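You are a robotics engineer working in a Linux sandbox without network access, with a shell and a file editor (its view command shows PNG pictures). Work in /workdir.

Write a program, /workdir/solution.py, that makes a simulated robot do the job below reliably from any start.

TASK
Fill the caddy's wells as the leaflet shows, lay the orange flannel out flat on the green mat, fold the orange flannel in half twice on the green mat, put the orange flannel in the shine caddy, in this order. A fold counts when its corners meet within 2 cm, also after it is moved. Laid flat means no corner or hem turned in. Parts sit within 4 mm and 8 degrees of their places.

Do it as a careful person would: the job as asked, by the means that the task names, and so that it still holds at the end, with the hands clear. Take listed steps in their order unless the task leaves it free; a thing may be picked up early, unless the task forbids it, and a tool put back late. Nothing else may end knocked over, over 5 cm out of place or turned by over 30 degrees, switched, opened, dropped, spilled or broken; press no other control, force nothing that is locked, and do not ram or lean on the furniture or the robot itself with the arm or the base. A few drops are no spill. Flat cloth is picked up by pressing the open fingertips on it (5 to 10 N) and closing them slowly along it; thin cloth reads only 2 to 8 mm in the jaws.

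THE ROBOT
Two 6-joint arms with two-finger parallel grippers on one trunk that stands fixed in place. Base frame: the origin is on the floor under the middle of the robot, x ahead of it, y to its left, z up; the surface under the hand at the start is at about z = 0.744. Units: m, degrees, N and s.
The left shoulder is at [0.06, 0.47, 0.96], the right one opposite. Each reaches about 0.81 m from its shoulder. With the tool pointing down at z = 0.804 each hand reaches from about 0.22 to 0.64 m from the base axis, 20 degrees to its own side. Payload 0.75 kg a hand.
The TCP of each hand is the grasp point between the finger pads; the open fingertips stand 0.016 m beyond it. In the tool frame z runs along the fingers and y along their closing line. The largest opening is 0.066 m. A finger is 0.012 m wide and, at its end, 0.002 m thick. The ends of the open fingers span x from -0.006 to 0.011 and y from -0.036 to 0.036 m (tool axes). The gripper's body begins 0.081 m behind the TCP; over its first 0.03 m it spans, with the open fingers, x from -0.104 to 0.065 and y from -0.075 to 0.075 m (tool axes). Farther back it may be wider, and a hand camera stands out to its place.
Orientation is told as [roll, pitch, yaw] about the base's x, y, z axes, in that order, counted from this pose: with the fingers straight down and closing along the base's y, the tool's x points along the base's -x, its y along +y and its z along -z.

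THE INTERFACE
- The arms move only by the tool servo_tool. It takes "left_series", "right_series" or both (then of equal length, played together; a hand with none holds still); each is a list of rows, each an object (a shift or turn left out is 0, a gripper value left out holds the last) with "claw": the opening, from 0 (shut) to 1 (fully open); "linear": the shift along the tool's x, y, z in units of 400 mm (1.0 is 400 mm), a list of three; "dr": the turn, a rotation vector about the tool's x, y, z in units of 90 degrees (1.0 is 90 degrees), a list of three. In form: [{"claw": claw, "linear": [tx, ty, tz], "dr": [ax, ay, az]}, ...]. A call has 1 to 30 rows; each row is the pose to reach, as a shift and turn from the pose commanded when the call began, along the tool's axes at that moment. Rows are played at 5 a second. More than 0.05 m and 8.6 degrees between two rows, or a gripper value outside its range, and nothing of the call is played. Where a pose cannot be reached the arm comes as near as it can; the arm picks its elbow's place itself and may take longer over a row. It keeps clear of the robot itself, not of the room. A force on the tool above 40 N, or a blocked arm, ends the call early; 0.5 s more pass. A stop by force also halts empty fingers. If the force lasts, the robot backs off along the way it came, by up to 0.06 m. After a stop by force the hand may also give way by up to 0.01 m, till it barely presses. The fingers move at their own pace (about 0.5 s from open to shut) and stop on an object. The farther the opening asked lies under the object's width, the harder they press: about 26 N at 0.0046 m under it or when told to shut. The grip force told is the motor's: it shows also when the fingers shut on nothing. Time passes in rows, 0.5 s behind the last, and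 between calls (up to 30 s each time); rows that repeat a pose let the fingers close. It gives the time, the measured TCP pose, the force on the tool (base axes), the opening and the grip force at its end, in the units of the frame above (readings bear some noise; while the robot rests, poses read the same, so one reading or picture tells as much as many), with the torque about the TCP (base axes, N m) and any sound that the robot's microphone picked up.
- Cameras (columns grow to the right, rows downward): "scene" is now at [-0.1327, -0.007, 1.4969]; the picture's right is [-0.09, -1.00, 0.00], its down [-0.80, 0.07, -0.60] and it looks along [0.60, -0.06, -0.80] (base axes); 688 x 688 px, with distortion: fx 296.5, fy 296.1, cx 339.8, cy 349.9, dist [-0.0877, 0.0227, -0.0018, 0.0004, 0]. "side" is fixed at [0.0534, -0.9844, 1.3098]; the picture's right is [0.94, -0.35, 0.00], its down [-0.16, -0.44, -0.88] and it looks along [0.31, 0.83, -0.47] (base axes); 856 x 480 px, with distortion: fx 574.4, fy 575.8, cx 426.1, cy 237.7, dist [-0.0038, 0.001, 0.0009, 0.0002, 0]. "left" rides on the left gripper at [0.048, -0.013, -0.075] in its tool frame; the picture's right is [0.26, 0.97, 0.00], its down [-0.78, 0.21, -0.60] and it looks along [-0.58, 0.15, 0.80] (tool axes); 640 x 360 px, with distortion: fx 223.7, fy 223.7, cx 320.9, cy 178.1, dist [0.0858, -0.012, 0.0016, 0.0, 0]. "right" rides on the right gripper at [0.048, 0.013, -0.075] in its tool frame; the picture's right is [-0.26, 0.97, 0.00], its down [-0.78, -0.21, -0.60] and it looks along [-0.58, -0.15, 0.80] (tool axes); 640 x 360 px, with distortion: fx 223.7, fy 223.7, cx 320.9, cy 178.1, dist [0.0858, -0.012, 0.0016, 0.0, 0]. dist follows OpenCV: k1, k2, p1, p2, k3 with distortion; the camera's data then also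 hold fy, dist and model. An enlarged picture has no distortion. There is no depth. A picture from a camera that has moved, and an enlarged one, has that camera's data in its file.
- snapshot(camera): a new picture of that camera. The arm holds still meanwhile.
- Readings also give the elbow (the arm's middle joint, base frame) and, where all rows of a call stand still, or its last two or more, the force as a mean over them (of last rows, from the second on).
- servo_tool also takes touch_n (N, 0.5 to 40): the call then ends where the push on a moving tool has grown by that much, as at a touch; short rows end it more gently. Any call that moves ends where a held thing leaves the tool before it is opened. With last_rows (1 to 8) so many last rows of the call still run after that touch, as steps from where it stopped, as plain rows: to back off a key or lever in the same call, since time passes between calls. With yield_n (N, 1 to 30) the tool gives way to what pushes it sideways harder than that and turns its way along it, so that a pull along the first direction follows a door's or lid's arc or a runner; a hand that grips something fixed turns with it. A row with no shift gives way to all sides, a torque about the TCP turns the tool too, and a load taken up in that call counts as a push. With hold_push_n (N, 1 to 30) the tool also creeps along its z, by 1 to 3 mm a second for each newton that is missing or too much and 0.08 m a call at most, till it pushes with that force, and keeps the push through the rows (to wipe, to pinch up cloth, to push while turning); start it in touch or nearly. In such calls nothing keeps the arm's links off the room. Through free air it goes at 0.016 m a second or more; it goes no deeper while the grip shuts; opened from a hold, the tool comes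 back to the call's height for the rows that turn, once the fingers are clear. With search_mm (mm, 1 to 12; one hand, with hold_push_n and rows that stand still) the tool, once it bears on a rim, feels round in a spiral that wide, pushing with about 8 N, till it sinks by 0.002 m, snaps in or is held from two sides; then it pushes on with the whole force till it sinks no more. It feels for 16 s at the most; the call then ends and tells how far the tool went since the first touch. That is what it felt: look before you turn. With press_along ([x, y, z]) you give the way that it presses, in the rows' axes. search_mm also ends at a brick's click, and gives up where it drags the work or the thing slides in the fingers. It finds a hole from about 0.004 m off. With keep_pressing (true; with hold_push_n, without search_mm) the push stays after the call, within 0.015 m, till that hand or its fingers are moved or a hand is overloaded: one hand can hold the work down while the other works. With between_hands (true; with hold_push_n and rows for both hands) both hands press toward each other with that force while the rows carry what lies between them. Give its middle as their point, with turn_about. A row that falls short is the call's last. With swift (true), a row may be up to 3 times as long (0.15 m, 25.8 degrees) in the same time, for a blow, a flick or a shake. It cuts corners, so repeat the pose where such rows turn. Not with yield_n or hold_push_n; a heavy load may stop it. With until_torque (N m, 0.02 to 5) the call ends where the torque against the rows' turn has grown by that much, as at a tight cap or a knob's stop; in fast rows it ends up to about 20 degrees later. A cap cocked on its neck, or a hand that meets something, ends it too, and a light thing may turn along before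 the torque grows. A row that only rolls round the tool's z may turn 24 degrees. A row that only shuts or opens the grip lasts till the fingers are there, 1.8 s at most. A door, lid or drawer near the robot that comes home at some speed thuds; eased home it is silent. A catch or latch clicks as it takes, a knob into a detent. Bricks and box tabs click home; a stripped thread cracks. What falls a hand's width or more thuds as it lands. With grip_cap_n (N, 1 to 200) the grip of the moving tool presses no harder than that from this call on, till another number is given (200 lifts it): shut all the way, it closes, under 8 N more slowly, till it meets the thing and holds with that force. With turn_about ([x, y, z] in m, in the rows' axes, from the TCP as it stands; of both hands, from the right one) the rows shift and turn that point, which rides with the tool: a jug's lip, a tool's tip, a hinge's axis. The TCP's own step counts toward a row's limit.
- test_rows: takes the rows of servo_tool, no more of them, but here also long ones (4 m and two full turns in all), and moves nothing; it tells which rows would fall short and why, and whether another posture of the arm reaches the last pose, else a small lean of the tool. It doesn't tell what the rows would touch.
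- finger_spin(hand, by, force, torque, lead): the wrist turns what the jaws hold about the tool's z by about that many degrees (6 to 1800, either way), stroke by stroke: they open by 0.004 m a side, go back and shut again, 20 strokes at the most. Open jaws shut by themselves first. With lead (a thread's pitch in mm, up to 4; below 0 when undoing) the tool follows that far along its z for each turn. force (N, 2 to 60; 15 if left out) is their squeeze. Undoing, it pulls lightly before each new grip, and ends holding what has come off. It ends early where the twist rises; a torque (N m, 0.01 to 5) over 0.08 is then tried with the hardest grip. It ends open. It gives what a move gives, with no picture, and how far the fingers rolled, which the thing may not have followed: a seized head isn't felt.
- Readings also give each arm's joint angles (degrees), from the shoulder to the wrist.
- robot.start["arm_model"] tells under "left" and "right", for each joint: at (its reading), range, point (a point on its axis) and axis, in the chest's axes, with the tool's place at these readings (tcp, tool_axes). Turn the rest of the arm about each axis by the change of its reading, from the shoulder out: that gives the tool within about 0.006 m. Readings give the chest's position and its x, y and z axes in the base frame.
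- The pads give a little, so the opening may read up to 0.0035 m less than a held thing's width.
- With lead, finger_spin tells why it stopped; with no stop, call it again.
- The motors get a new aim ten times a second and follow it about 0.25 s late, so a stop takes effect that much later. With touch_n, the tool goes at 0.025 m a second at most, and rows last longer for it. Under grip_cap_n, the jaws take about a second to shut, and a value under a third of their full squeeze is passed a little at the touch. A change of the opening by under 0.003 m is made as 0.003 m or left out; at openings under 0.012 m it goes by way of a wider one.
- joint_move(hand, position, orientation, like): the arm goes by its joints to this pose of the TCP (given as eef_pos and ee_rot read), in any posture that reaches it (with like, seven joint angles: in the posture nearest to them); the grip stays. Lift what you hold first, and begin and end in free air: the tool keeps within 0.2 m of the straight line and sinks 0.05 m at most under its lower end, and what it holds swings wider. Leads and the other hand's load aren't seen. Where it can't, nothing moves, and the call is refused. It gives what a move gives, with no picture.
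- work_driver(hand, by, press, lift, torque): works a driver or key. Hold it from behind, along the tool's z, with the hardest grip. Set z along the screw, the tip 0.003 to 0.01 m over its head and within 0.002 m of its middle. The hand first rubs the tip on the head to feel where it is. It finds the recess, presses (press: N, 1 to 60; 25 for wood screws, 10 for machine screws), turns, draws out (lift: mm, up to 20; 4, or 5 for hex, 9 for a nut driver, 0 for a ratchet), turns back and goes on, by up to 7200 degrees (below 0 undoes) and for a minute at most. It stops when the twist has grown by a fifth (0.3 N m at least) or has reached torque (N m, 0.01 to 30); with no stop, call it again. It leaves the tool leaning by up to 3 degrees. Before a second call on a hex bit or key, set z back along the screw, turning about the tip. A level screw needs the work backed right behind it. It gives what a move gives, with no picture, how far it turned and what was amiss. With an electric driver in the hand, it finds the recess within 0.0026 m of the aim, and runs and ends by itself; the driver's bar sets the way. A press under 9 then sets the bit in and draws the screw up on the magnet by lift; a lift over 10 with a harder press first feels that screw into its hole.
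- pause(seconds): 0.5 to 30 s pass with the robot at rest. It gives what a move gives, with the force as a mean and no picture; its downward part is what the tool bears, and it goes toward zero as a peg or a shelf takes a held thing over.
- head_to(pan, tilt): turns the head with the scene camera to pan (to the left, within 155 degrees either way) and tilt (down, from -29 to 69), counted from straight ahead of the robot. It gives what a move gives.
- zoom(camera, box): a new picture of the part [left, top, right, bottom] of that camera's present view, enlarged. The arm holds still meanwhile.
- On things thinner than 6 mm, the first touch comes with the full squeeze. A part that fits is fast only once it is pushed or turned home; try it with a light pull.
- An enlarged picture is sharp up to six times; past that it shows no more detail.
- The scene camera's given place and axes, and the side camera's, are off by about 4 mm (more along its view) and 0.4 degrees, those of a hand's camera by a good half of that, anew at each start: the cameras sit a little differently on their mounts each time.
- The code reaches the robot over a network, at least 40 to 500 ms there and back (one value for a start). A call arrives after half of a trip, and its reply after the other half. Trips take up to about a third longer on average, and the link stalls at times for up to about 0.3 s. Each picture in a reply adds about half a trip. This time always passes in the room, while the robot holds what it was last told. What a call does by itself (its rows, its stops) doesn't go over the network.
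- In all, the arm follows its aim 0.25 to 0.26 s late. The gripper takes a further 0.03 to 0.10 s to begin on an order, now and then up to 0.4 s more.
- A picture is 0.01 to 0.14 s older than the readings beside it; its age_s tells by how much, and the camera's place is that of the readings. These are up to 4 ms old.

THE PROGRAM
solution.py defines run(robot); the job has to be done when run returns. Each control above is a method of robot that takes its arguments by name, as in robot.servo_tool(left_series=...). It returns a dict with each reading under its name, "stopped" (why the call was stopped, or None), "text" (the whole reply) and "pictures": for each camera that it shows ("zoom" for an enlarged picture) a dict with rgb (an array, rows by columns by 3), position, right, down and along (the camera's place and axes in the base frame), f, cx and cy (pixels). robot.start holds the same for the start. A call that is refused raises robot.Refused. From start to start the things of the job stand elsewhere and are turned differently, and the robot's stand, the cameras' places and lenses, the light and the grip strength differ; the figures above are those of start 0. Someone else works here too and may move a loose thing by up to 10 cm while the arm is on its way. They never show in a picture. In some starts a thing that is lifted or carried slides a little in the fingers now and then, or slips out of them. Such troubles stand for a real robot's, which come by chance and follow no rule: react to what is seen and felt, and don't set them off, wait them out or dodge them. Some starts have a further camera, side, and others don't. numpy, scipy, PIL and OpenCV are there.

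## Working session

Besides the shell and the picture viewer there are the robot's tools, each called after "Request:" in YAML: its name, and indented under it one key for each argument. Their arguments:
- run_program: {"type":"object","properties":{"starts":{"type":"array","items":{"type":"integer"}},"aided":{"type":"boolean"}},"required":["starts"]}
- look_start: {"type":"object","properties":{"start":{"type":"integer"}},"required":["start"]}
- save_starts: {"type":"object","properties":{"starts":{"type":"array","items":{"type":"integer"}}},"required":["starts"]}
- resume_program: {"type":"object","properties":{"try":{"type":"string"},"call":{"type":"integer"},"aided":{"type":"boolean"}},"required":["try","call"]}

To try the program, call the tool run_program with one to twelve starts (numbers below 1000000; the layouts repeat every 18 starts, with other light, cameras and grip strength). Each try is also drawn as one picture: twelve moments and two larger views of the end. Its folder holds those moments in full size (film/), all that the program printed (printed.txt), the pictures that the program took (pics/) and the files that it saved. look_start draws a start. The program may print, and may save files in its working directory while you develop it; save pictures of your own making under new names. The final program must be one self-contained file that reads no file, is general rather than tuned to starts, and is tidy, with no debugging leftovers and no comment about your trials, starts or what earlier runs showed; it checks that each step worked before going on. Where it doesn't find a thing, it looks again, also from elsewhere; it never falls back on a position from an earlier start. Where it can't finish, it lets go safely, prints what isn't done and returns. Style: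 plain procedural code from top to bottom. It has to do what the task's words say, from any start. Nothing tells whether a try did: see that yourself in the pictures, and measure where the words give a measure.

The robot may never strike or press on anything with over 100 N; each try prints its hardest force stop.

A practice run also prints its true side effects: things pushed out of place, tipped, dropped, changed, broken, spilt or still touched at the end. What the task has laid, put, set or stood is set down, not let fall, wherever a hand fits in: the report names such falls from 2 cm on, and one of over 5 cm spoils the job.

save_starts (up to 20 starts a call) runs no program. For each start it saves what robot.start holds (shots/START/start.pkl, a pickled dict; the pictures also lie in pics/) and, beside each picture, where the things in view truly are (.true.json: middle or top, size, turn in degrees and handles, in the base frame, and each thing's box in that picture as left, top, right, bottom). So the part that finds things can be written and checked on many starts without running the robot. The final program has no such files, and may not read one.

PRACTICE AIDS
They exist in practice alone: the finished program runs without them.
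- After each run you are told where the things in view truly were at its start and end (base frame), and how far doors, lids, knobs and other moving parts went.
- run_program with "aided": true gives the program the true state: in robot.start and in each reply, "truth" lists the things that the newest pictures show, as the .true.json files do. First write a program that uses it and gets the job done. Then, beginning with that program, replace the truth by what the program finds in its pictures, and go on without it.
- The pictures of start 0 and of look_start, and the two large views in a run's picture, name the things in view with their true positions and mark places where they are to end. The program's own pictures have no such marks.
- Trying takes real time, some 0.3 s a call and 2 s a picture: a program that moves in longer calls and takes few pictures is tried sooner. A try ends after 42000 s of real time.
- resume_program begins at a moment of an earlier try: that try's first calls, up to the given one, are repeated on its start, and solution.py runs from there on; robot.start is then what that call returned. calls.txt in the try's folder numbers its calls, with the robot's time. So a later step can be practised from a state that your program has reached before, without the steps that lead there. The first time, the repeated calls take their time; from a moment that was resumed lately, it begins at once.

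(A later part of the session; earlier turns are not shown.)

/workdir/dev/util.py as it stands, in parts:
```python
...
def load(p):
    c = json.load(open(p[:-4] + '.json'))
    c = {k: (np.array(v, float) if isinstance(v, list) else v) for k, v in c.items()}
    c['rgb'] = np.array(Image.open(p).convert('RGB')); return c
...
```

Request:
run_program:
  starts: [72,73,74,75,76,77,78,79,80,81,82,83]

```text
start 72: the program ran to its end; ended at 1137 s after 662 calls; force stops 0; side effects: none; picture: runs/126_start72/film.png
truly, at the start (base frame, m): wax tin middle [0.269, 0.389, 0.753], turned 8.0 degrees; dauber middle [0.311, 0.091, 0.779], turned -24.0 degrees; cream jar middle [0.444, 0.328, 0.764], turned 154.0 degrees; edge dye bottle middle [0.325, 0.207, 0.777], turned -17.0 degrees; orange flannel middle [0.436, 0.156, 0.757], its own corners [[0.471, 0.136, 0.741], [0.437, 0.058, 0.741], [0.481, 0.072, 0.742], [0.361, 0.2, 0.741]], 32% lying open; green mat top [0.395, -0.135, 0.744], turned -90.0 degrees; caddy top [0.425, -0.46, 0.746], turned -90.0 degrees; heel dowel middle [0.422, 0.475, 0.769], turned 0.0 degrees; steel shank middle [0.33, 0.473, 0.76], turned 0.0 degrees; heel dowel middle [0.467, 0.475, 0.769], turned 0.0 degrees; cork filler middle [0.397, 0.536, 0.76], turned 0.0 degrees; leaflet middle [0.681, -0.255, 0.873], turned -93.0 degrees; rubber top piece middle [0.294, 0.535, 0.762], turned 0.0 degrees; toe plate middle [0.491, 0.535, 0.761], turned 0.0 degrees
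truly, at the end (base frame, m): wax tin middle [0.285, -0.382, 0.759], turned -73.0 degrees; dauber middle [0.285, -0.446, 0.785], turned -12.0 degrees; cream jar middle [0.286, -0.502, 0.77], turned -12.0 degrees; edge dye bottle middle [0.287, -0.561, 0.783], turned -163.0 degrees; orange flannel middle [0.431, -0.471, 0.751], its own corners [[0.416, -0.381, 0.754], [0.412, -0.38, 0.748], [0.411, -0.38, 0.747], [0.418, -0.385, 0.762]], 26% lying open; green mat top [0.395, -0.135, 0.744], turned -90.0 degrees; caddy top [0.429, -0.463, 0.746], turned -89.0 degrees; dark heel lift middle [0.294, 0.623, 0.761], turned 0.0 degrees; rubber top piece middle [0.294, 0.535, 0.762], turned 0.0 degrees; dark heel lift middle [0.394, 0.623, 0.761], turned 0.0 degrees; leather sole middle [0.395, 0.723, 0.768], turned 0.0 degrees; parts board middle [0.395, 0.615, 0.756], turned -90.0 degrees; cork filler middle [0.397, 0.536, 0.76], turned 0.0 degrees; steel shank middle [0.33, 0.473, 0.76], turned 0.0 degrees; heel dowel middle [0.422, 0.475, 0.769], turned 0.0 degrees; shine caddy middle [0.389, -0.464, 0.756], turned -89.0 degrees

start 73: the program ran to its end; ended at 928 s after 605 calls; force stops 0; side effects: none; picture: runs/126_start73/film.png
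truly, at the start (base frame, m): wax tin middle [0.344, 0.299, 0.753], turned -88.0 degrees; dauber middle [0.312, 0.089, 0.779], turned -42.0 degrees; cream jar middle [0.4, 0.086, 0.764], turned -93.0 degrees; edge dye bottle middle [0.374, 0.156, 0.777], turned -101.0 degrees; orange flannel middle [0.636, 0.19, 0.753], its own corners [[0.668, 0.173, 0.741], [0.637, 0.086, 0.741], [0.622, 0.079, 0.749], [0.544, 0.26, 0.741]], 37% lying open; green mat top [0.495, -0.135, 0.744], turned -90.0 degrees; caddy top [0.525, -0.46, 0.746], turned -90.0 degrees; steel shank middle [0.43, 0.473, 0.76], turned 0.0 degrees; shine caddy middle [0.485, -0.46, 0.756], turned -90.0 degrees
truly, at the end (base frame, m): wax tin middle [0.383, -0.376, 0.759], turned -158.0 degrees; dauber middle [0.381, -0.44, 0.785], turned -165.0 degrees; cream jar middle [0.381, -0.498, 0.77], turned 135.0 degrees; edge dye bottle middle [0.381, -0.554, 0.783], turned 124.0 degrees; orange flannel middle [0.524, -0.459, 0.75], its own corners [[0.517, -0.368, 0.754], [0.516, -0.368, 0.753], [0.512, -0.37, 0.751], [0.517, -0.378, 0.763]], 26% lying open; green mat top [0.495, -0.135, 0.744], turned -90.0 degrees; caddy top [0.525, -0.46, 0.746], turned -90.0 degrees; dark heel lift middle [0.394, 0.623, 0.761], turned 0.0 degrees; rubber top piece middle [0.394, 0.535, 0.762], turned 0.0 degrees; steel shank middle [0.43, 0.473, 0.76], turned 0.0 degrees; dark heel lift middle [0.494, 0.623, 0.761], turned 0.0 degrees; leather sole middle [0.495, 0.723, 0.768], turned 0.0 degrees; cork filler middle [0.497, 0.536, 0.76], turned 0.0 degrees; parts board middle [0.495, 0.615, 0.756], turned -90.0 degrees; shine caddy middle [0.485, -0.46, 0.756], turned -90.0 degrees; heel dowel middle [0.523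, 0.475, 0.769], turned 0.0 degrees

start 74: the program ran to its end; ended at 860 s after 555 calls; force stops 0; side effects: none; picture: runs/126_start74/film.png
truly, at the start (base frame, m): wax tin middle [0.357, 0.349, 0.753], turned 146.0 degrees; dauber middle [0.269, 0.063, 0.779], turned -17.0 degrees; cream jar middle [0.381, 0.215, 0.764], turned -94.0 degrees; edge dye bottle middle [0.36, 0.147, 0.777], turned 86.0 degrees; orange flannel middle [0.531, 0.164, 0.755], its own corners [[0.561, 0.152, 0.741], [0.532, 0.056, 0.741], [0.546, 0.065, 0.743], [0.446, 0.223, 0.741]], 37% lying open; green mat top [0.445, -0.135, 0.744], turned -90.0 degrees; caddy top [0.475, -0.46, 0.746], turned -90.0 degrees; shine caddy middle [0.435, -0.46, 0.756], turned -90.0 degrees; leaflet middle [0.737, -0.318, 0.873], turned -89.0 degrees; steel shank middle [0.38, 0.473, 0.76], turned 0.0 degrees; heel dowel middle [0.473, 0.475, 0.769], turned 0.0 degrees
truly, at the end (base frame, m): wax tin middle [0.333, -0.376, 0.759], turned 46.0 degrees; dauber middle [0.331, -0.441, 0.785], turned -18.0 degrees; cream jar middle [0.333, -0.496, 0.77], turned 147.0 degrees; edge dye bottle middle [0.332, -0.554, 0.783], turned -57.0 degrees; orange flannel middle [0.47, -0.461, 0.75], its own corners [[0.463, -0.369, 0.752], [0.45, -0.372, 0.757], [0.447, -0.372, 0.751], [0.46, -0.373, 0.755]], 27% lying open; green mat top [0.445, -0.135, 0.744], turned -90.0 degrees; caddy top [0.475, -0.46, 0.746], turned -90.0 degrees; dark heel lift middle [0.344, 0.623, 0.761], turned 0.0 degrees; rubber top piece middle [0.344, 0.535, 0.762], turned 0.0 degrees; dark heel lift middle [0.444, 0.623, 0.761], turned 0.0 degrees; leather sole middle [0.445, 0.723, 0.768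], turned 0.0 degrees; steel shank middle [0.38, 0.473, 0.76], turned 0.0 degrees; cork filler middle [0.447, 0.536, 0.76], turned 0.0 degrees; parts board middle [0.445, 0.615, 0.756], turned -90.0 degrees; shine caddy middle [0.435, -0.46, 0.756], turned -90.0 degrees; heel dowel middle [0.473, 0.475, 0.769], turned 0.0 degrees

start 75: the program ran to its end; ended at 1037 s after 633 calls; force stops 0; side effects: none; picture: runs/126_start75/film.png
truly, at the start (base frame, m): wax tin middle [0.38, 0.354, 0.753], turned -11.0 degrees; dauber middle [0.336, 0.139, 0.779], turned -23.0 degrees; cream jar middle [0.301, 0.279, 0.764], turned 109.0 degrees; edge dye bottle middle [0.296, 0.374, 0.777], turned -120.0 degrees; orange flannel middle [0.579, 0.285, 0.755], its own corners [[0.613, 0.268, 0.741], [0.58, 0.194, 0.741], [0.61, 0.187, 0.741], [0.486, 0.32, 0.741]], 35% lying open; green mat top [0.445, -0.085, 0.744], turned -90.0 degrees; caddy top [0.475, -0.41, 0.746], turned -90.0 degrees; heel dowel middle [0.473, 0.525, 0.769], turned 0.0 degrees; steel shank middle [0.38, 0.523, 0.76], turned 0.0 degrees; heel dowel middle [0.518, 0.525, 0.769], turned 0.0 degrees; shine caddy middle [0.435, -0.41, 0.756], turned -90.0 degrees; cork filler middle [0.447, 0.586, 0.76], turned 0.0 degrees; rubber top piece middle [0.344, 0.585, 0.762], turned 0.0 degrees; toe plate middle [0.541, 0.585, 0.761], turned 0.0 degrees; leaflet middle [0.728, -0.201, 0.873], turned -93.0 degrees
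truly, at the end (base frame, m): wax tin middle [0.334, -0.333, 0.759], turned -85.0 degrees; dauber middle [0.335, -0.397, 0.785], turned -28.0 degrees; cream jar middle [0.334, -0.453, 0.77], turned -39.0 degrees; edge dye bottle middle [0.336, -0.51, 0.783], turned 71.0 degrees; orange flannel middle [0.477, -0.419, 0.751], its own corners [[0.464, -0.327, 0.754], [0.461, -0.329, 0.749], [0.464, -0.332, 0.747], [0.459, -0.332, 0.761]], 26% lying open; green mat top [0.445, -0.085, 0.744], turned -90.0 degrees; caddy top [0.478, -0.413, 0.746], turned -89.0 degrees; rubber top piece middle [0.344, 0.585, 0.762], turned 0.0 degrees; dark heel lift middle [0.344, 0.673, 0.761], turned 0.0 degrees; steel shank middle [0.38, 0.523, 0.76], turned 0.0 degrees; cork filler middle [0.447, 0.586, 0.76], turned 0.0 degrees; dark heel lift middle [0.444, 0.673, 0.761], turned 0.0 degrees; parts board middle [0.445, 0.665, 0.756], turned -90.0 degrees; heel dowel middle [0.473, 0.525, 0.769], turned 0.0 degrees; leather sole middle [0.445, 0.773, 0.768], turned 0.0 degrees; heel dowel middle [0.518, 0.525, 0.769], turned 0.0 degrees

start 76: the program ran to its end; ended at 10480 s after 5637 calls; force stops 0; side effects: none; picture: runs/126_start76/film.png
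truly, at the start (base frame, m): wax tin middle [0.343, 0.172, 0.753], turned 34.0 degrees; dauber middle [0.35, 0.304, 0.779], turned 171.0 degrees; cream jar middle [0.47, 0.357, 0.764], turned -118.0 degrees; edge dye bottle middle [0.453, 0.155, 0.777], turned -59.0 degrees; orange flannel middle [0.635, 0.192, 0.757], its own corners [[0.657, 0.172, 0.741], [0.649, 0.104, 0.758], [0.65, 0.091, 0.761], [0.579, 0.271, 0.741]], 29% lying open; green mat top [0.495, -0.135, 0.744], turned -90.0 degrees; caddy top [0.525, -0.46, 0.746], turned -90.0 degrees; steel shank middle [0.43, 0.473, 0.76], turned 0.0 degrees; heel dowel middle [0.523, 0.475, 0.769], turned 0.0 degrees; heel dowel middle [0.568, 0.475, 0.769], turned 0.0 degrees; rubber top piece middle [0.394, 0.535, 0.762], turned 0.0 degrees; cork filler middle [0.497, 0.536, 0.76], turned 0.0 degrees
truly, at the end (base frame, m): wax tin middle [0.381, -0.377, 0.759], turned -17.0 degrees; dauber middle [0.382, -0.439, 0.785], turned 26.0 degrees; cream jar middle [0.382, -0.496, 0.77], turned 69.0 degrees; edge dye bottle middle [0.381, -0.554, 0.783], turned 159.0 degrees; orange flannel middle [0.456, -0.1, 0.748], its own corners [[0.519, 0.04, 0.745], [0.497, 0.028, 0.762], [0.519, -0.234, 0.753], [0.538, -0.225, 0.753]], 51% lying open; green mat top [0.495, -0.135, 0.744], turned -90.0 degrees; caddy top [0.525, -0.46, 0.746], turned -90.0 degrees; dark heel lift middle [0.394, 0.623, 0.761], turned 0.0 degrees; rubber top piece middle [0.394, 0.535, 0.762], turned 0.0 degrees; steel shank middle [0.43, 0.473, 0.76], turned 0.0 degrees; dark heel lift middle [0.494, 0.623, 0.761], turned 0.0 degrees; leather sole middle [0.495, 0.723, 0.768], turned 0.0 degrees; cork filler middle [0.497, 0.536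, 0.76], turned 0.0 degrees; parts board middle [0.495, 0.615, 0.756], turned -90.0 degrees; shine caddy middle [0.485, -0.46, 0.756], turned -90.0 degrees; heel dowel middle [0.523, 0.475, 0.769], turned 0.0 degrees
A step failed: the flannel's corners show 19 mm apart
A step failed: the flannel's corners show 21 mm apart
A step failed: the flannel's corners show 23 mm apart
A step failed: the flannel did not lie as it should after crimp_strip
A step failed: the flannel did not lie as it should after crimp_packet
A step failed: the flannel's corners show 17 mm apart
A step failed: the flannel's corners show 19 mm apart
A step failed: the flannel did not lie as it should after stow
A step failed: the flannel did not lie as it should after stow
A step failed: the flannel's corners show 22 mm apart
A step failed: the flannel's corners show 20 mm apart
A step failed: the flannel did not lie as it should after first_fold
A step failed: the flannel's corners show 22 mm apart
Not done: fold it twice; put it in the caddy

start 77: the program ran to its end; ended at 969 s after 630 calls; force stops 0; side effects: none; picture: runs/126_start77/film.png
truly, at the start (base frame, m): wax tin middle [0.352, 0.513, 0.753], turned 90.0 degrees; dauber middle [0.337, 0.302, 0.779], turned -141.0 degrees; cream jar middle [0.345, 0.402, 0.764], turned -33.0 degrees; edge dye bottle middle [0.435, 0.313, 0.777], turned 137.0 degrees; orange flannel middle [0.593, 0.403, 0.756], its own corners [[0.616, 0.38, 0.741], [0.583, 0.298, 0.741], [0.624, 0.305, 0.742], [0.514, 0.458, 0.741]], 32% lying open; green mat top [0.445, 0.065, 0.744], turned -90.0 degrees; caddy top [0.475, -0.26, 0.746], turned -90.0 degrees; shine caddy middle [0.435, -0.26, 0.756], turned -90.0 degrees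; leaflet middle [0.735, -0.053, 0.873], turned -93.0 degrees; steel shank middle [0.38, 0.673, 0.76], turned 0.0 degrees
truly, at the end (base frame, m): wax tin middle [0.33, -0.173, 0.759], turned 5.0 degrees; dauber middle [0.33, -0.239, 0.785], turned -163.0 degrees; cream jar middle [0.332, -0.295, 0.77], turned -79.0 degrees; edge dye bottle middle [0.33, -0.353, 0.783], turned 119.0 degrees; orange flannel middle [0.477, -0.266, 0.751], its own corners [[0.471, -0.172, 0.761], [0.461, -0.179, 0.76], [0.474, -0.177, 0.747], [0.468, -0.175, 0.756]], 26% lying open; green mat top [0.445, 0.065, 0.744], turned -90.0 degrees; caddy top [0.473, -0.258, 0.746], turned -90.0 degrees; steel shank middle [0.38, 0.673, 0.76], turned 0.0 degrees; rubber top piece middle [0.344, 0.735, 0.762], turned 0.0 degrees; heel dowel middle [0.473, 0.675, 0.769], turned 0.0 degrees; cork filler middle [0.447, 0.736, 0.76], turned 0.0 degrees; dark heel lift middle [0.344, 0.823, 0.761], turned 0.0 degrees; toe half middle [0.478, -0.698, 0.761], turned 0.0 degrees; heel dowel middle [0.518, 0.675, 0.769], turned 0.0 degrees; toe half middle [0.477, -0.782, 0.761], turned 0.0 degrees; dark heel lift middle [0.444, 0.823, 0.761], turned 0.0 degrees

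start 78: the program ran to its end; ended at 932 s after 569 calls; force stops 0; side effects: none; picture: runs/126_start78/film.png
truly, at the start (base frame, m): wax tin middle [0.394, 0.424, 0.753], turned 115.0 degrees; dauber middle [0.274, 0.415, 0.779], turned 19.0 degrees; cream jar middle [0.302, 0.221, 0.764], turned 175.0 degrees; edge dye bottle middle [0.315, 0.492, 0.777], turned -34.0 degrees; orange flannel middle [0.558, 0.342, 0.756], its own corners [[0.584, 0.334, 0.741], [0.557, 0.244, 0.741], [0.604, 0.265, 0.744], [0.483, 0.371, 0.741]], 31% lying open; green mat top [0.445, -0.035, 0.744], turned -90.0 degrees; caddy top [0.475, -0.36, 0.746], turned -90.0 degrees; steel shank middle [0.38, 0.573, 0.76], turned 0.0 degrees; heel dowel middle [0.473, 0.575, 0.769], turned 0.0 degrees; heel dowel middle [0.518, 0.575, 0.769], turned 0.0 degrees; rubber top piece middle [0.344, 0.635, 0.762], turned 0.0 degrees; cork filler middle [0.447, 0.636, 0.76], turned 0.0 degrees; toe plate middle [0.541, 0.635, 0.761], turned 0.0 degrees; shine caddy middle [0.435, -0.36, 0.756], turned -90.0 degrees; dark heel lift middle [0.344, 0.723, 0.761], turned 0.0 degrees; leaflet middle [0.743, -0.143, 0.873], turned -92.0 degrees
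truly, at the end (base frame, m): wax tin middle [0.332, -0.278, 0.759], turned 31.0 degrees; dauber middle [0.331, -0.34, 0.785], turned -54.0 degrees; cream jar middle [0.333, -0.398, 0.77], turned 39.0 degrees; edge dye bottle middle [0.332, -0.455, 0.783], turned 129.0 degrees; orange flannel middle [0.469, -0.362, 0.751], its own corners [[0.452, -0.274, 0.754], [0.457, -0.271, 0.752], [0.453, -0.271, 0.752], [0.453, -0.27, 0.75]], 26% lying open; green mat top [0.445, -0.035, 0.744], turned -90.0 degrees; caddy top [0.475, -0.36, 0.746], turned -90.0 degrees; rubber top piece middle [0.344, 0.635, 0.762], turned 0.0 degrees; steel shank middle [0.38, 0.573, 0.76], turned 0.0 degrees; dark heel lift middle [0.344, 0.723, 0.761], turned 0.0 degrees; cork filler middle [0.447, 0.636, 0.76], turned 0.0 degrees; heel dowel middle [0.473, 0.575, 0.769], turned 0.0 degrees; dark heel lift middle [0.444, 0.723, 0.761], turned 0.0 degrees; parts board middle [0.445, 0.715, 0.756], turned -90.0 degrees; heel dowel middle [0.518, 0.575, 0.769], turned 0.0 degrees; leather sole middle [0.445, 0.823, 0.768], turned 0.0 degrees

start 79: the program ran to its end; ended at 6039 s after 2981 calls; force stops 0; side effects: none; picture: runs/126_start79/film.png
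truly, at the start (base frame, m): wax tin middle [0.327, 0.327, 0.753], turned 171.0 degrees; dauber middle [0.307, 0.157, 0.779], turned -72.0 degrees; cream jar middle [0.402, 0.125, 0.764], turned -127.0 degrees; edge dye bottle middle [0.305, 0.067, 0.777], turned -38.0 degrees; orange flannel middle [0.548, 0.2, 0.755], its own corners [[0.584, 0.195, 0.741], [0.605, 0.104, 0.741], [0.622, 0.14, 0.743], [0.471, 0.199, 0.741]], 32% lying open; green mat top [0.445, -0.135, 0.744], turned -90.0 degrees; caddy top [0.475, -0.46, 0.746], turned -90.0 degrees; steel shank middle [0.38, 0.473, 0.76], turned 0.0 degrees; heel dowel middle [0.473, 0.475, 0.769], turned 0.0 degrees; heel dowel middle [0.518, 0.475, 0.769], turned 0.0 degrees; rubber top piece middle [0.344, 0.535, 0.762], turned 0.0 degrees; cork filler middle [0.447, 0.536, 0.76], turned 0.0 degrees; shine caddy middle [0.435, -0.46, 0.756], turned -90.0 degrees; toe plate middle [0.541, 0.535, 0.761], turned 0.0 degrees
truly, at the end (base frame, m): wax tin middle [0.332, -0.378, 0.759], turned 96.0 degrees; dauber middle [0.332, -0.442, 0.785], turned -76.0 degrees; cream jar middle [0.332, -0.497, 0.77], turned 80.0 degrees; edge dye bottle middle [0.331, -0.555, 0.783], turned -168.0 degrees; orange flannel middle [0.478, -0.468, 0.751], its own corners [[0.469, -0.375, 0.759], [0.467, -0.377, 0.765], [0.463, -0.381, 0.749], [0.465, -0.381, 0.753]], 26% lying open; green mat top [0.445, -0.135, 0.744], turned -90.0 degrees; caddy top [0.476, -0.461, 0.746], turned -90.0 degrees; dark heel lift middle [0.344, 0.623, 0.761], turned 0.0 degrees; rubber top piece middle [0.344, 0.535, 0.762], turned 0.0 degrees; dark heel lift middle [0.444, 0.623, 0.761], turned 0.0 degrees; steel shank middle [0.38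, 0.473, 0.76], turned 0.0 degrees; cork filler middle [0.447, 0.536, 0.76], turned 0.0 degrees; leather sole middle [0.445, 0.723, 0.768], turned 0.0 degrees; parts board middle [0.445, 0.615, 0.756], turned -90.0 degrees; heel dowel middle [0.473, 0.475, 0.769], turned 0.0 degrees; shine caddy middle [0.436, -0.461, 0.756], turned -90.0 degrees
A step failed: the flannel's corners show 19 mm apart
A step failed: the flannel's corners show 18 mm apart
A step failed: the flannel's corners show 23 mm apart
A step failed: the flannel's corners show 23 mm apart
A step failed: the flannel's corners show 20 mm apart

start 80: the program ran to its end; ended at 820 s after 539 calls; force stops 0; side effects: none; picture: runs/126_start80/film.png
truly, at the start (base frame, m): wax tin middle [0.316, 0.468, 0.753], turned -174.0 degrees; dauber middle [0.309, 0.185, 0.779], turned -164.0 degrees; cream jar middle [0.394, 0.195, 0.764], turned 44.0 degrees; edge dye bottle middle [0.406, 0.272, 0.777], turned 138.0 degrees; orange flannel middle [0.556, 0.331, 0.755], its own corners [[0.589, 0.317, 0.741], [0.557, 0.23, 0.743], [0.543, 0.22, 0.741], [0.475, 0.381, 0.741]], 39% lying open; green mat top [0.445, -0.035, 0.744], turned -90.0 degrees; caddy top [0.475, -0.36, 0.746], turned -90.0 degrees; heel dowel middle [0.472, 0.575, 0.769], turned 0.0 degrees; steel shank middle [0.38, 0.573, 0.76], turned 0.0 degrees; heel dowel middle [0.517, 0.575, 0.769], turned 0.0 degrees; cork filler middle [0.447, 0.636, 0.76], turned 0.0 degrees; rubber top piece middle [0.344, 0.635, 0.762], turned 0.0 degrees
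truly, at the end (base frame, m): wax tin middle [0.33, -0.277, 0.759], turned 100.0 degrees; dauber middle [0.332, -0.341, 0.785], turned -172.0 degrees; cream jar middle [0.332, -0.397, 0.77], turned -94.0 degrees; edge dye bottle middle [0.332, -0.455, 0.783], turned -22.0 degrees; orange flannel middle [0.484, -0.364, 0.751], its own corners [[0.473, -0.272, 0.75], [0.489, -0.266, 0.749], [0.476, -0.279, 0.748], [0.478, -0.278, 0.747]], 27% lying open; green mat top [0.445, -0.035, 0.744], turned -90.0 degrees; caddy top [0.475, -0.36, 0.746], turned -90.0 degrees; rubber top piece middle [0.344, 0.635, 0.762], turned 0.0 degrees; steel shank middle [0.38, 0.573, 0.76], turned 0.0 degrees; dark heel lift middle [0.344, 0.723, 0.761], turned 0.0 degrees; cork filler middle [0.447, 0.636, 0.76], turned 0.0 degrees; heel dowel middle [0.472, 0.575, 0.769], turned 0.0 degrees; dark heel lift middle [0.444, 0.723, 0.761], turned 0.0 degrees; parts board middle [0.445, 0.715, 0.756], turned -90.0 degrees; heel dowel middle [0.517, 0.575, 0.769], turned 0.0 degrees; leather sole middle [0.445, 0.823, 0.768], turned 0.0 degrees

start 81: the program ran to its end; ended at 4617 s after 2692 calls; force stops 0; side effects: none; picture: runs/126_start81/film.png
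truly, at the start (base frame, m): wax tin middle [0.348, 0.399, 0.753], turned 103.0 degrees; dauber middle [0.3, 0.301, 0.779], turned 110.0 degrees; cream jar middle [0.374, 0.479, 0.764], turned -29.0 degrees; edge dye bottle middle [0.424, 0.316, 0.777], turned 65.0 degrees; orange flannel middle [0.589, 0.411, 0.756], its own corners [[0.614, 0.402, 0.741], [0.597, 0.319, 0.741], [0.643, 0.329, 0.742], [0.491, 0.436, 0.741]], 34% lying open; green mat top [0.445, 0.065, 0.744], turned -90.0 degrees; caddy top [0.475, -0.26, 0.746], turned -90.0 degrees; steel shank middle [0.38, 0.673, 0.76], turned 0.0 degrees; heel dowel middle [0.473, 0.675, 0.769], turned 0.0 degrees; heel dowel middle [0.518, 0.675, 0.769], turned 0.0 degrees; cork filler middle [0.447, 0.736, 0.76], turned 0.0 degrees; rubber top piece middle [0.344, 0.735, 0.762], turned 0.0 degrees; shine caddy middle [0.435, -0.26, 0.756], turned -90.0 degrees; toe plate middle [0.541, 0.735, 0.761], turned 0.0 degrees
truly, at the end (base frame, m): wax tin middle [0.337, -0.184, 0.759], turned -1.0 degrees; dauber middle [0.333, -0.248, 0.785], turned 96.0 degrees; cream jar middle [0.33, -0.305, 0.77], turned -94.0 degrees; edge dye bottle middle [0.326, -0.362, 0.783], turned 45.0 degrees; orange flannel middle [0.485, -0.284, 0.751], its own corners [[0.484, -0.193, 0.754], [0.484, -0.19, 0.752], [0.484, -0.202, 0.759], [0.496, -0.198, 0.76]], 24% lying open; green mat top [0.445, 0.065, 0.744], turned -90.0 degrees; caddy top [0.474, -0.276, 0.746], turned -93.0 degrees; steel shank middle [0.38, 0.673, 0.76], turned 0.0 degrees; rubber top piece middle [0.344, 0.735, 0.762], turned 0.0 degrees; heel dowel middle [0.473, 0.675, 0.769], turned 0.0 degrees; cork filler middle [0.447, 0.736, 0.76],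 turned 0.0 degrees; toe half middle [0.478, -0.698, 0.761], turned 0.0 degrees; dark heel lift middle [0.344, 0.823, 0.761], turned 0.0 degrees; heel dowel middle [0.518, 0.675, 0.769], turned 0.0 degrees; toe half middle [0.477, -0.782, 0.761], turned 0.0 degrees; dark heel lift middle [0.444, 0.823, 0.761], turned 0.0 degrees
A step failed: the flannel's layers lie askew
A step failed: the flannel's layers lie askew
A step failed: the flannel did not lie as it should after second_fold
A step failed: the flannel's corners show 29 mm apart
A step failed: the flannel did not lie as it should after stow

start 82: the program ran to its end; ended at 962 s after 626 calls; force stops 0; side effects: none; picture: runs/126_start82/film.png
truly, at the start (base frame, m): wax tin middle [0.362, 0.267, 0.753], turned 124.0 degrees; dauber middle [0.502, 0.32, 0.779], turned -89.0 degrees; cream jar middle [0.381, 0.115, 0.764], turned -20.0 degrees; edge dye bottle middle [0.475, 0.092, 0.777], turned 46.0 degrees; orange flannel middle [0.651, 0.185, 0.758], its own corners [[0.677, 0.177, 0.741], [0.64, 0.088, 0.741], [0.698, 0.104, 0.75], [0.555, 0.264, 0.742]], 30% lying open; green mat top [0.495, -0.135, 0.744], turned -90.0 degrees; caddy top [0.525, -0.46, 0.746], turned -90.0 degrees; shine caddy middle [0.485, -0.46, 0.756], turned -90.0 degrees; steel shank middle [0.43, 0.473, 0.76], turned 0.0 degrees
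truly, at the end (base frame, m): wax tin middle [0.383, -0.376, 0.759], turned 68.0 degrees; dauber middle [0.381, -0.44, 0.785], turned 125.0 degrees; cream jar middle [0.381, -0.498, 0.77], turned -171.0 degrees; edge dye bottle middle [0.381, -0.556, 0.783], turned -93.0 degrees; orange flannel middle [0.524, -0.471, 0.751], its own corners [[0.509, -0.384, 0.747], [0.51, -0.382, 0.752], [0.498, -0.379, 0.754], [0.495, -0.384, 0.756]], 26% lying open; green mat top [0.495, -0.135, 0.744], turned -90.0 degrees; caddy top [0.525, -0.46, 0.746], turned -90.0 degrees; dark heel lift middle [0.394, 0.623, 0.761], turned 0.0 degrees; rubber top piece middle [0.394, 0.535, 0.762], turned 0.0 degrees; steel shank middle [0.43, 0.473, 0.76], turned 0.0 degrees; dark heel lift middle [0.494, 0.623, 0.761], turned 0.0 degrees; leather sole middle [0.495, 0.723, 0.768], turned 0.0 degrees; cork filler middle [0.497, 0.536, 0.76], turned 0.0 degrees; parts board middle [0.495, 0.615, 0.756], turned -90.0 degrees; shine caddy middle [0.485, -0.46, 0.756], turned -90.0 degrees; heel dowel middle [0.523, 0.475, 0.769], turned 0.0 degrees

start 83: the program ran to its end; ended at 862 s after 535 calls; force stops 0; side effects: none; picture: runs/126_start83/film.png
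truly, at the start (base frame, m): wax tin middle [0.306, 0.321, 0.753], turned -24.0 degrees; dauber middle [0.272, 0.21, 0.779], turned -115.0 degrees; cream jar middle [0.415, 0.285, 0.764], turned -65.0 degrees; edge dye bottle middle [0.326, 0.234, 0.777], turned -170.0 degrees; orange flannel middle [0.534, 0.423, 0.756], its own corners [[0.554, 0.404, 0.741], [0.522, 0.324, 0.761], [0.565, 0.345, 0.751], [0.458, 0.468, 0.741]], 29% lying open; green mat top [0.445, 0.015, 0.744], turned -90.0 degrees; caddy top [0.475, -0.31, 0.746], turned -90.0 degrees; steel shank middle [0.38, 0.623, 0.76], turned 0.0 degrees; heel dowel middle [0.473, 0.625, 0.769], turned 0.0 degrees; heel dowel middle [0.518, 0.625, 0.769], turned 0.0 degrees; shine caddy middle [0.435, -0.31, 0.756], turned -90.0 degrees; cork filler middle [0.447, 0.686, 0.76], turned 0.0 degrees; rubber top piece middle [0.344, 0.685, 0.762], turned 0.0 degrees; toe plate middle [0.541, 0.685, 0.761], turned 0.0 degrees; leaflet middle [0.736, -0.124, 0.873], turned -90.0 degrees
truly, at the end (base frame, m): wax tin middle [0.332, -0.226, 0.759], turned -62.0 degrees; dauber middle [0.331, -0.291, 0.785], turned -32.0 degrees; cream jar middle [0.331, -0.348, 0.77], turned -96.0 degrees; edge dye bottle middle [0.333, -0.406, 0.783], turned -170.0 degrees; orange flannel middle [0.478, -0.302, 0.751], its own corners [[0.479, -0.207, 0.755], [0.488, -0.205, 0.752], [0.479, -0.215, 0.75], [0.475, -0.214, 0.748]], 27% lying open; green mat top [0.445, 0.015, 0.744], turned -90.0 degrees; caddy top [0.475, -0.31, 0.746], turned -90.0 degrees; rubber top piece middle [0.344, 0.685, 0.762], turned 0.0 degrees; steel shank middle [0.38, 0.623, 0.76], turned 0.0 degrees; dark heel lift middle [0.344, 0.773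, 0.761], turned 0.0 degrees; cork filler middle [0.447, 0.686, 0.76], turned 0.0 degrees; heel dowel middle [0.473, 0.625, 0.769], turned 0.0 degrees; dark heel lift middle [0.444, 0.773, 0.761], turned 0.0 degrees; heel dowel middle [0.518, 0.625, 0.769], turned 0.0 degrees; parts board middle [0.445, 0.765, 0.756], turned -90.0 degrees; toe half middle [0.478, -0.748, 0.761], turned 0.0 degrees
```

```bash
cd /workdir && python3 - <<'E'
import numpy as np
d={72:[[0.416,-0.381,0.754],[0.412,-0.38,0.748],[0.411,-0.38,0.747],[0.418,-0.385,0.762]],
73:[[0.517,-0.368,0.754],[0.516,-0.368,0.753],[0.512,-0.37,0.751],[0.517,-0.378,0.763]],
74:[[0.463,-0.369,0.752],[0.45,-0.372,0.757],[0.447,-0.372,0.751],[0.46,-0.373,0.755]],
75:[[0.464,-0.327,0.754],[0.461,-0.329,0.749],[0.464,-0.332,0.747],[0.459,-0.332,0.761]],
77:[[0.471,-0.172,0.761],[0.461,-0.179,0.76],[0.474,-0.177,0.747],[0.468,-0.175,0.756]],
78:[[0.452,-0.274,0.754],[0.457,-0.271,0.752],[0.453,-0.271,0.752],[0.453,-0.27,0.75]],
79:[[0.469,-0.375,0.759],[0.467,-0.377,0.765],[0.463,-0.381,0.749],[0.465,-0.381,0.753]],
80:[[0.473,-0.272,0.75],[0.489,-0.266,0.749],[0.476,-0.279,0.748],[0.478,-0.278,0.747]],
81:[[0.484,-0.193,0.754],[0.484,-0.19,0.752],[0.484,-0.202,0.759],[0.496,-0.198,0.76]],
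82:[[0.509,-0.384,0.747],[0.51,-0.382,0.752],[0.498,-0.379,0.754],[0.495,-0.384,0.756]],
83:[[0.479,-0.207,0.755],[0.488,-0.205,0.752],[0.479,-0.215,0.75],[0.475,-0.214,0.748]]}
for k,c in d.items():
    c=np.array(c); print(k,'%.1f'%(1000*np.linalg.norm(c[:,None]-c,axis=2).max()),end='; ')
E
cat dev/lib.py | head -60; cat dev/replay.py | head -60; ls runs/126_start76 runs/126_start76/pics | head; ls runs/126_start76/pics | wc -l
```

```text
72 17.3; 73 15.3; 74 16.3; 75 14.9; 77 18.5; 78 6.2; 79 17.0; 80 18.4; 81 16.5; 82 16.6; 83 16.3; import glob,re,json,pickle,sys,os
exec(''.join(open(f).read() for f in sorted(glob.glob('/workdir/dev/[1-8][0-9]_*.py'))))
def log(*a): pass
def load_view(f):
    v=json.load(open(f[:-4]+'.json')); v={k:(np.array(x) if isinstance(x,list) else x) for k,x in v.items()}
    v['rgb']=cv2.imread(f)[...,::-1].copy(); return v
def pics_of(d,kind='*'):
    return sorted(glob.glob(f'/workdir/runs/{d}/pics/*_{kind}.png'),key=lambda f:int(f.split('/')[-1].split('_')[0]))
def number(f): return int(f.split('/')[-1].split('_')[0])
def load_state(d):
    state.clear(); state.update(pickle.load(open(f'/workdir/runs/{d}/state.pkl','rb'))); state['leeway']=0.0
def flannel_at(d,n):
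    wide=corrected_scene(load_view(f'/workdir/runs/{d}/pics/{n-1:03d}_scene.png'),state['scene errors']); state['bench']=bench_seen(wide)
    rough=map_flannel(wide,BENCH_LOW,BENCH_HIGH,0.003); p=rough['grid'][rough['mask']]
    return describe(map_flannel(corrected_scene(load_view(f'/workdir/runs/{d}/pics/{n:03d}_zoom.png'),state['scene errors']),p.min(0)-.025,p.max(0)+.025))
exec(open('/workdir/dev/lib.py').read())
for d in sys.argv[1:]:
    class R: start=pickle.load(open('/workdir/shots/%s/start.pkl'%d.split('start')[1],'rb'))
    state.clear(); P=[f for f in pics_of(d) if number(f)>0]
    def command(name,**a):
        if name in('snapshot','zoom'): return {'pictures':{'zoom' if name=='zoom' else a['camera']:load_view(P.pop(0))}}
        return dict(text='',stopped=None)
    begin(R); park(HANDS); survey()
    for h in HANDS: calibrate(h); park([h])
    s={k:v for k,v in state.items() if k!='robot'}; s['readings']={k:v for k,v in s['readings'].items() if k not in('pictures','text','truth')}
    s['lens']={k:v for k,v in s['lens'].items() if k!='colours'}
    pickle.dump(s,open(f'/workdir/runs/{d}/state.pkl','wb'))
    print(d,np.round(s['mat'],3),np.degrees(s['errors']['left'][:6]).round(1),np.degrees(s['errors']['right'][:6]).round(1))
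runs/126_start76:
calls.txt
film
film.png
pics
printed.txt
solution.py

runs/126_start76/pics:
000_left.json
1548
```

```bash
cd /workdir && sed -n 440,446p runs/126_start76/calls.txt | cut -c1-200; cat > dev/t171.py <<'E'
# close hand views of final runs
import sys,glob,json,cv2,numpy as np
ims=[]
for d in sys.argv[1:]:
    for f in sorted(glob.glob(f'runs/{d}/pics/*_zoom.json'),key=lambda f:int(f.split('/')[-1].split('_')[0])):
        v=json.load(open(f))
        if v['position'][2]<1.0 and abs(v['f']-223.7*5)<60:
            im=cv2.imread(f[:-5]+'.png'); im=cv2.resize(im,(256,144),interpolation=cv2.INTER_AREA)
            cv2.putText(im,'%s %s y%.2f'%(d[-2:],f.split('/')[-1].split('_')[0],v['position'][1]),(3,14),0,0.5,(255,255,255),1); ims.append(im)
n=8
while len(ims)%n: ims.append(0*ims[0])
cv2.imwrite('pics/m.png',np.vstack([np.hstack(ims[i:i+n]) for i in range(0,len(ims),n)])); print(len(ims))
E
python3 dev/t171.py 126_start76 126_start79
```

```text
440 707.2 s servo_tool
441 708.5 s servo_tool
442 710.0 s servo_tool
443 710.8 s servo_tool
444 711.7 s servo_tool
445 713.2 s servo_tool
446 719.1 s servo_tool
72
```

View /workdir/pics/m.png

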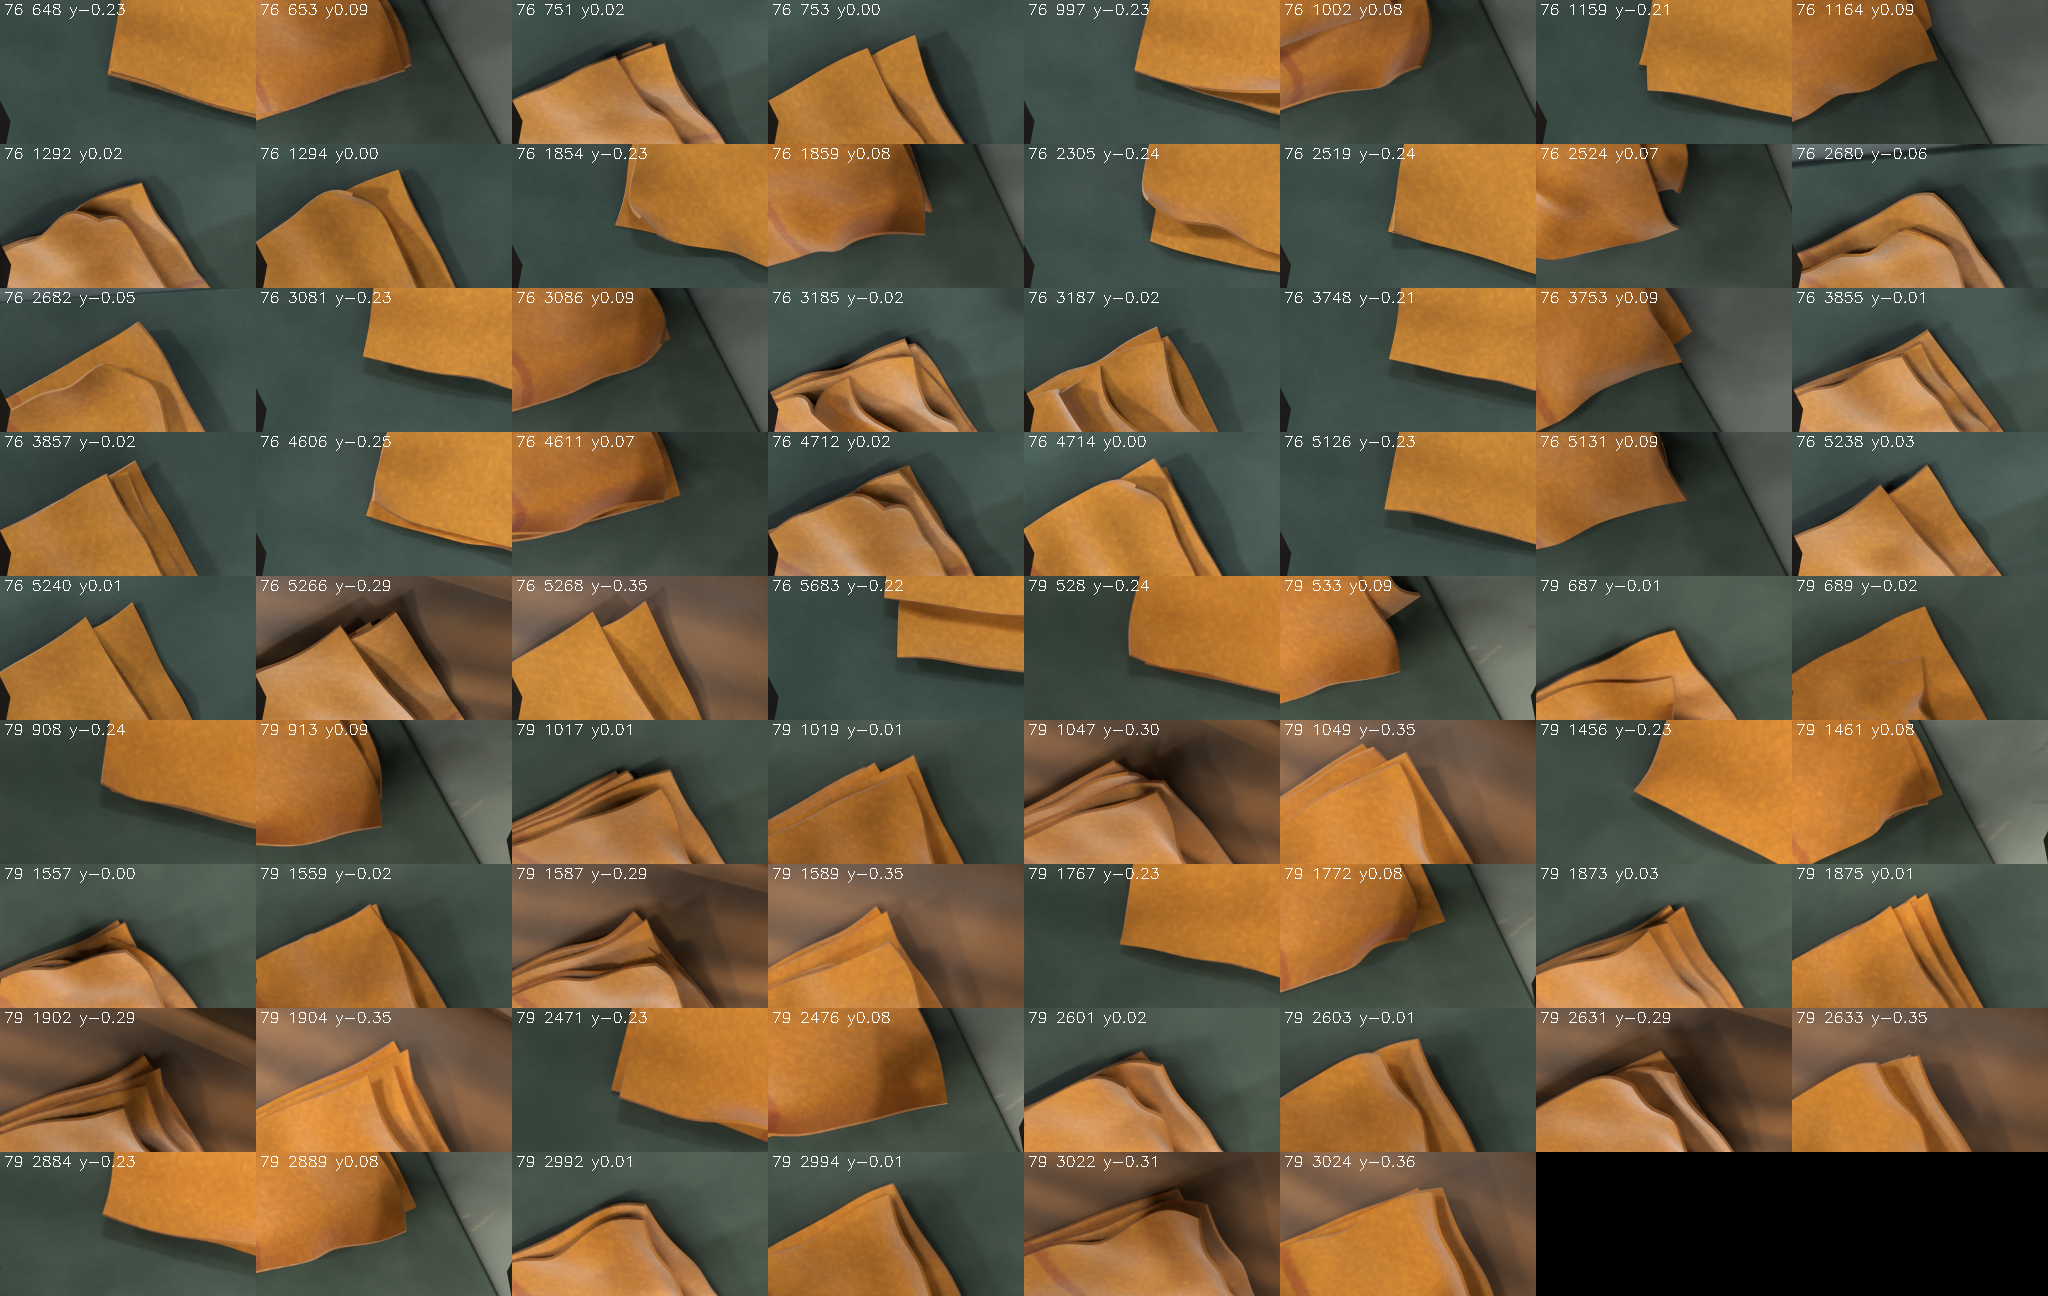

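```bash
cd /workdir && cat > dev/t172.py <<'E'
import sys,glob,json,cv2,numpy as np
ims=[]
for a in sys.argv[1:]:
    d,lo,hi=a.split(':')
    for f in sorted(glob.glob(f'runs/{d}/pics/*_zoom.json'),key=lambda f:int(f.split('/')[-1].split('_')[0])):
        n=int(f.split('/')[-1].split('_')[0]); v=json.load(open(f))
        if int(lo)<=n<=int(hi) and v['position'][2]>1.2:
            im=cv2.resize(cv2.imread(f[:-5]+'.png'),(300,300),interpolation=cv2.INTER_AREA)
            cv2.putText(im,'%s %d'%(d[-2:],n),(3,14),0,0.5,(255,255,255),1); ims.append(im)
n=6
while len(ims)%n: ims.append(0*ims[0])
cv2.imwrite('pics/m.png',np.vstack([np.hstack(ims[i:i+n]) for i in range(0,len(ims),n)])); print(len(ims))
E
python3 - <<'E'
import glob,json
for d in ('126_start81',):
  print([ (int(f.split('/')[-1].split('_')[0]),round(json.load(open(f))['position'][1],2)) for f in sorted(glob.glob(f'/workdir/runs/{d}/pics/*_zoom.json'),key=lambda f:int(f.split('/')[-1].split('_')[0])) if json.load(open(f))['position'][2]<1 and abs(json.load(open(f))['f']-223.7*5)<60])
E
python3 dev/t172.py 126_start76:3187:3250 126_start76:3857:3920
```

```text
[(527, -0.14), (1070, -0.14), (1075, 0.17), (1607, -0.16), (1612, 0.18), (1899, -0.13), (1904, 0.18), (2012, 0.07), (2014, 0.07), (2192, -0.12), (2197, 0.17), (2343, 0.08), (2345, 0.07), (2590, -0.12), (2595, 0.17), (2703, 0.06), (2705, 0.04), (2732, -0.1), (2734, -0.17)]
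12
```

View /workdir/pics/m.png

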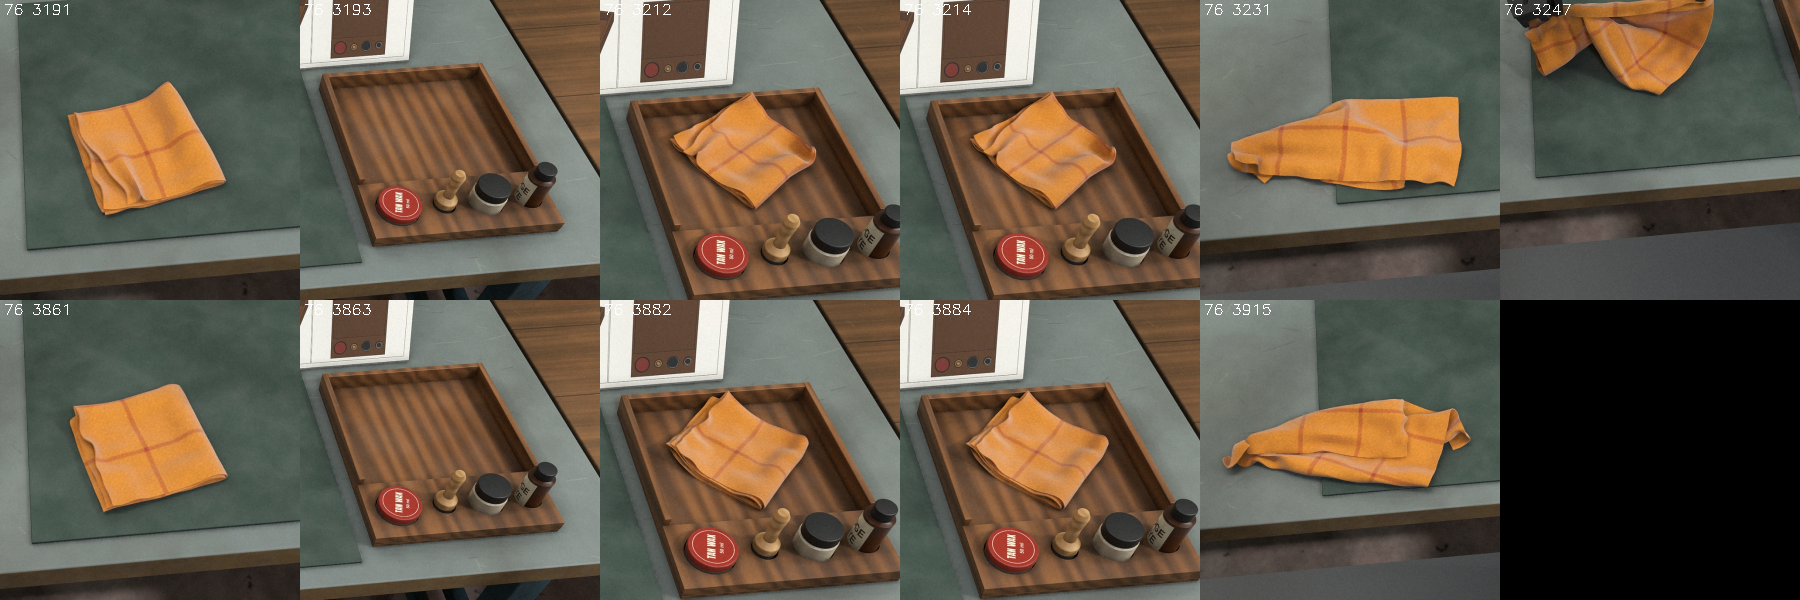

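Request:
save_starts:
  starts: [76,79,81]

```text
shots/76: start.pkl, pics/000_scene.true.json, pics/000_right.true.json, pics/000_left.true.json, pics/000_side.true.json
shots/79: start.pkl, pics/000_scene.true.json, pics/000_right.true.json, pics/000_left.true.json, pics/000_side.true.json
shots/81: start.pkl, pics/000_scene.true.json, pics/000_right.true.json, pics/000_left.true.json, pics/000_side.true.json
```

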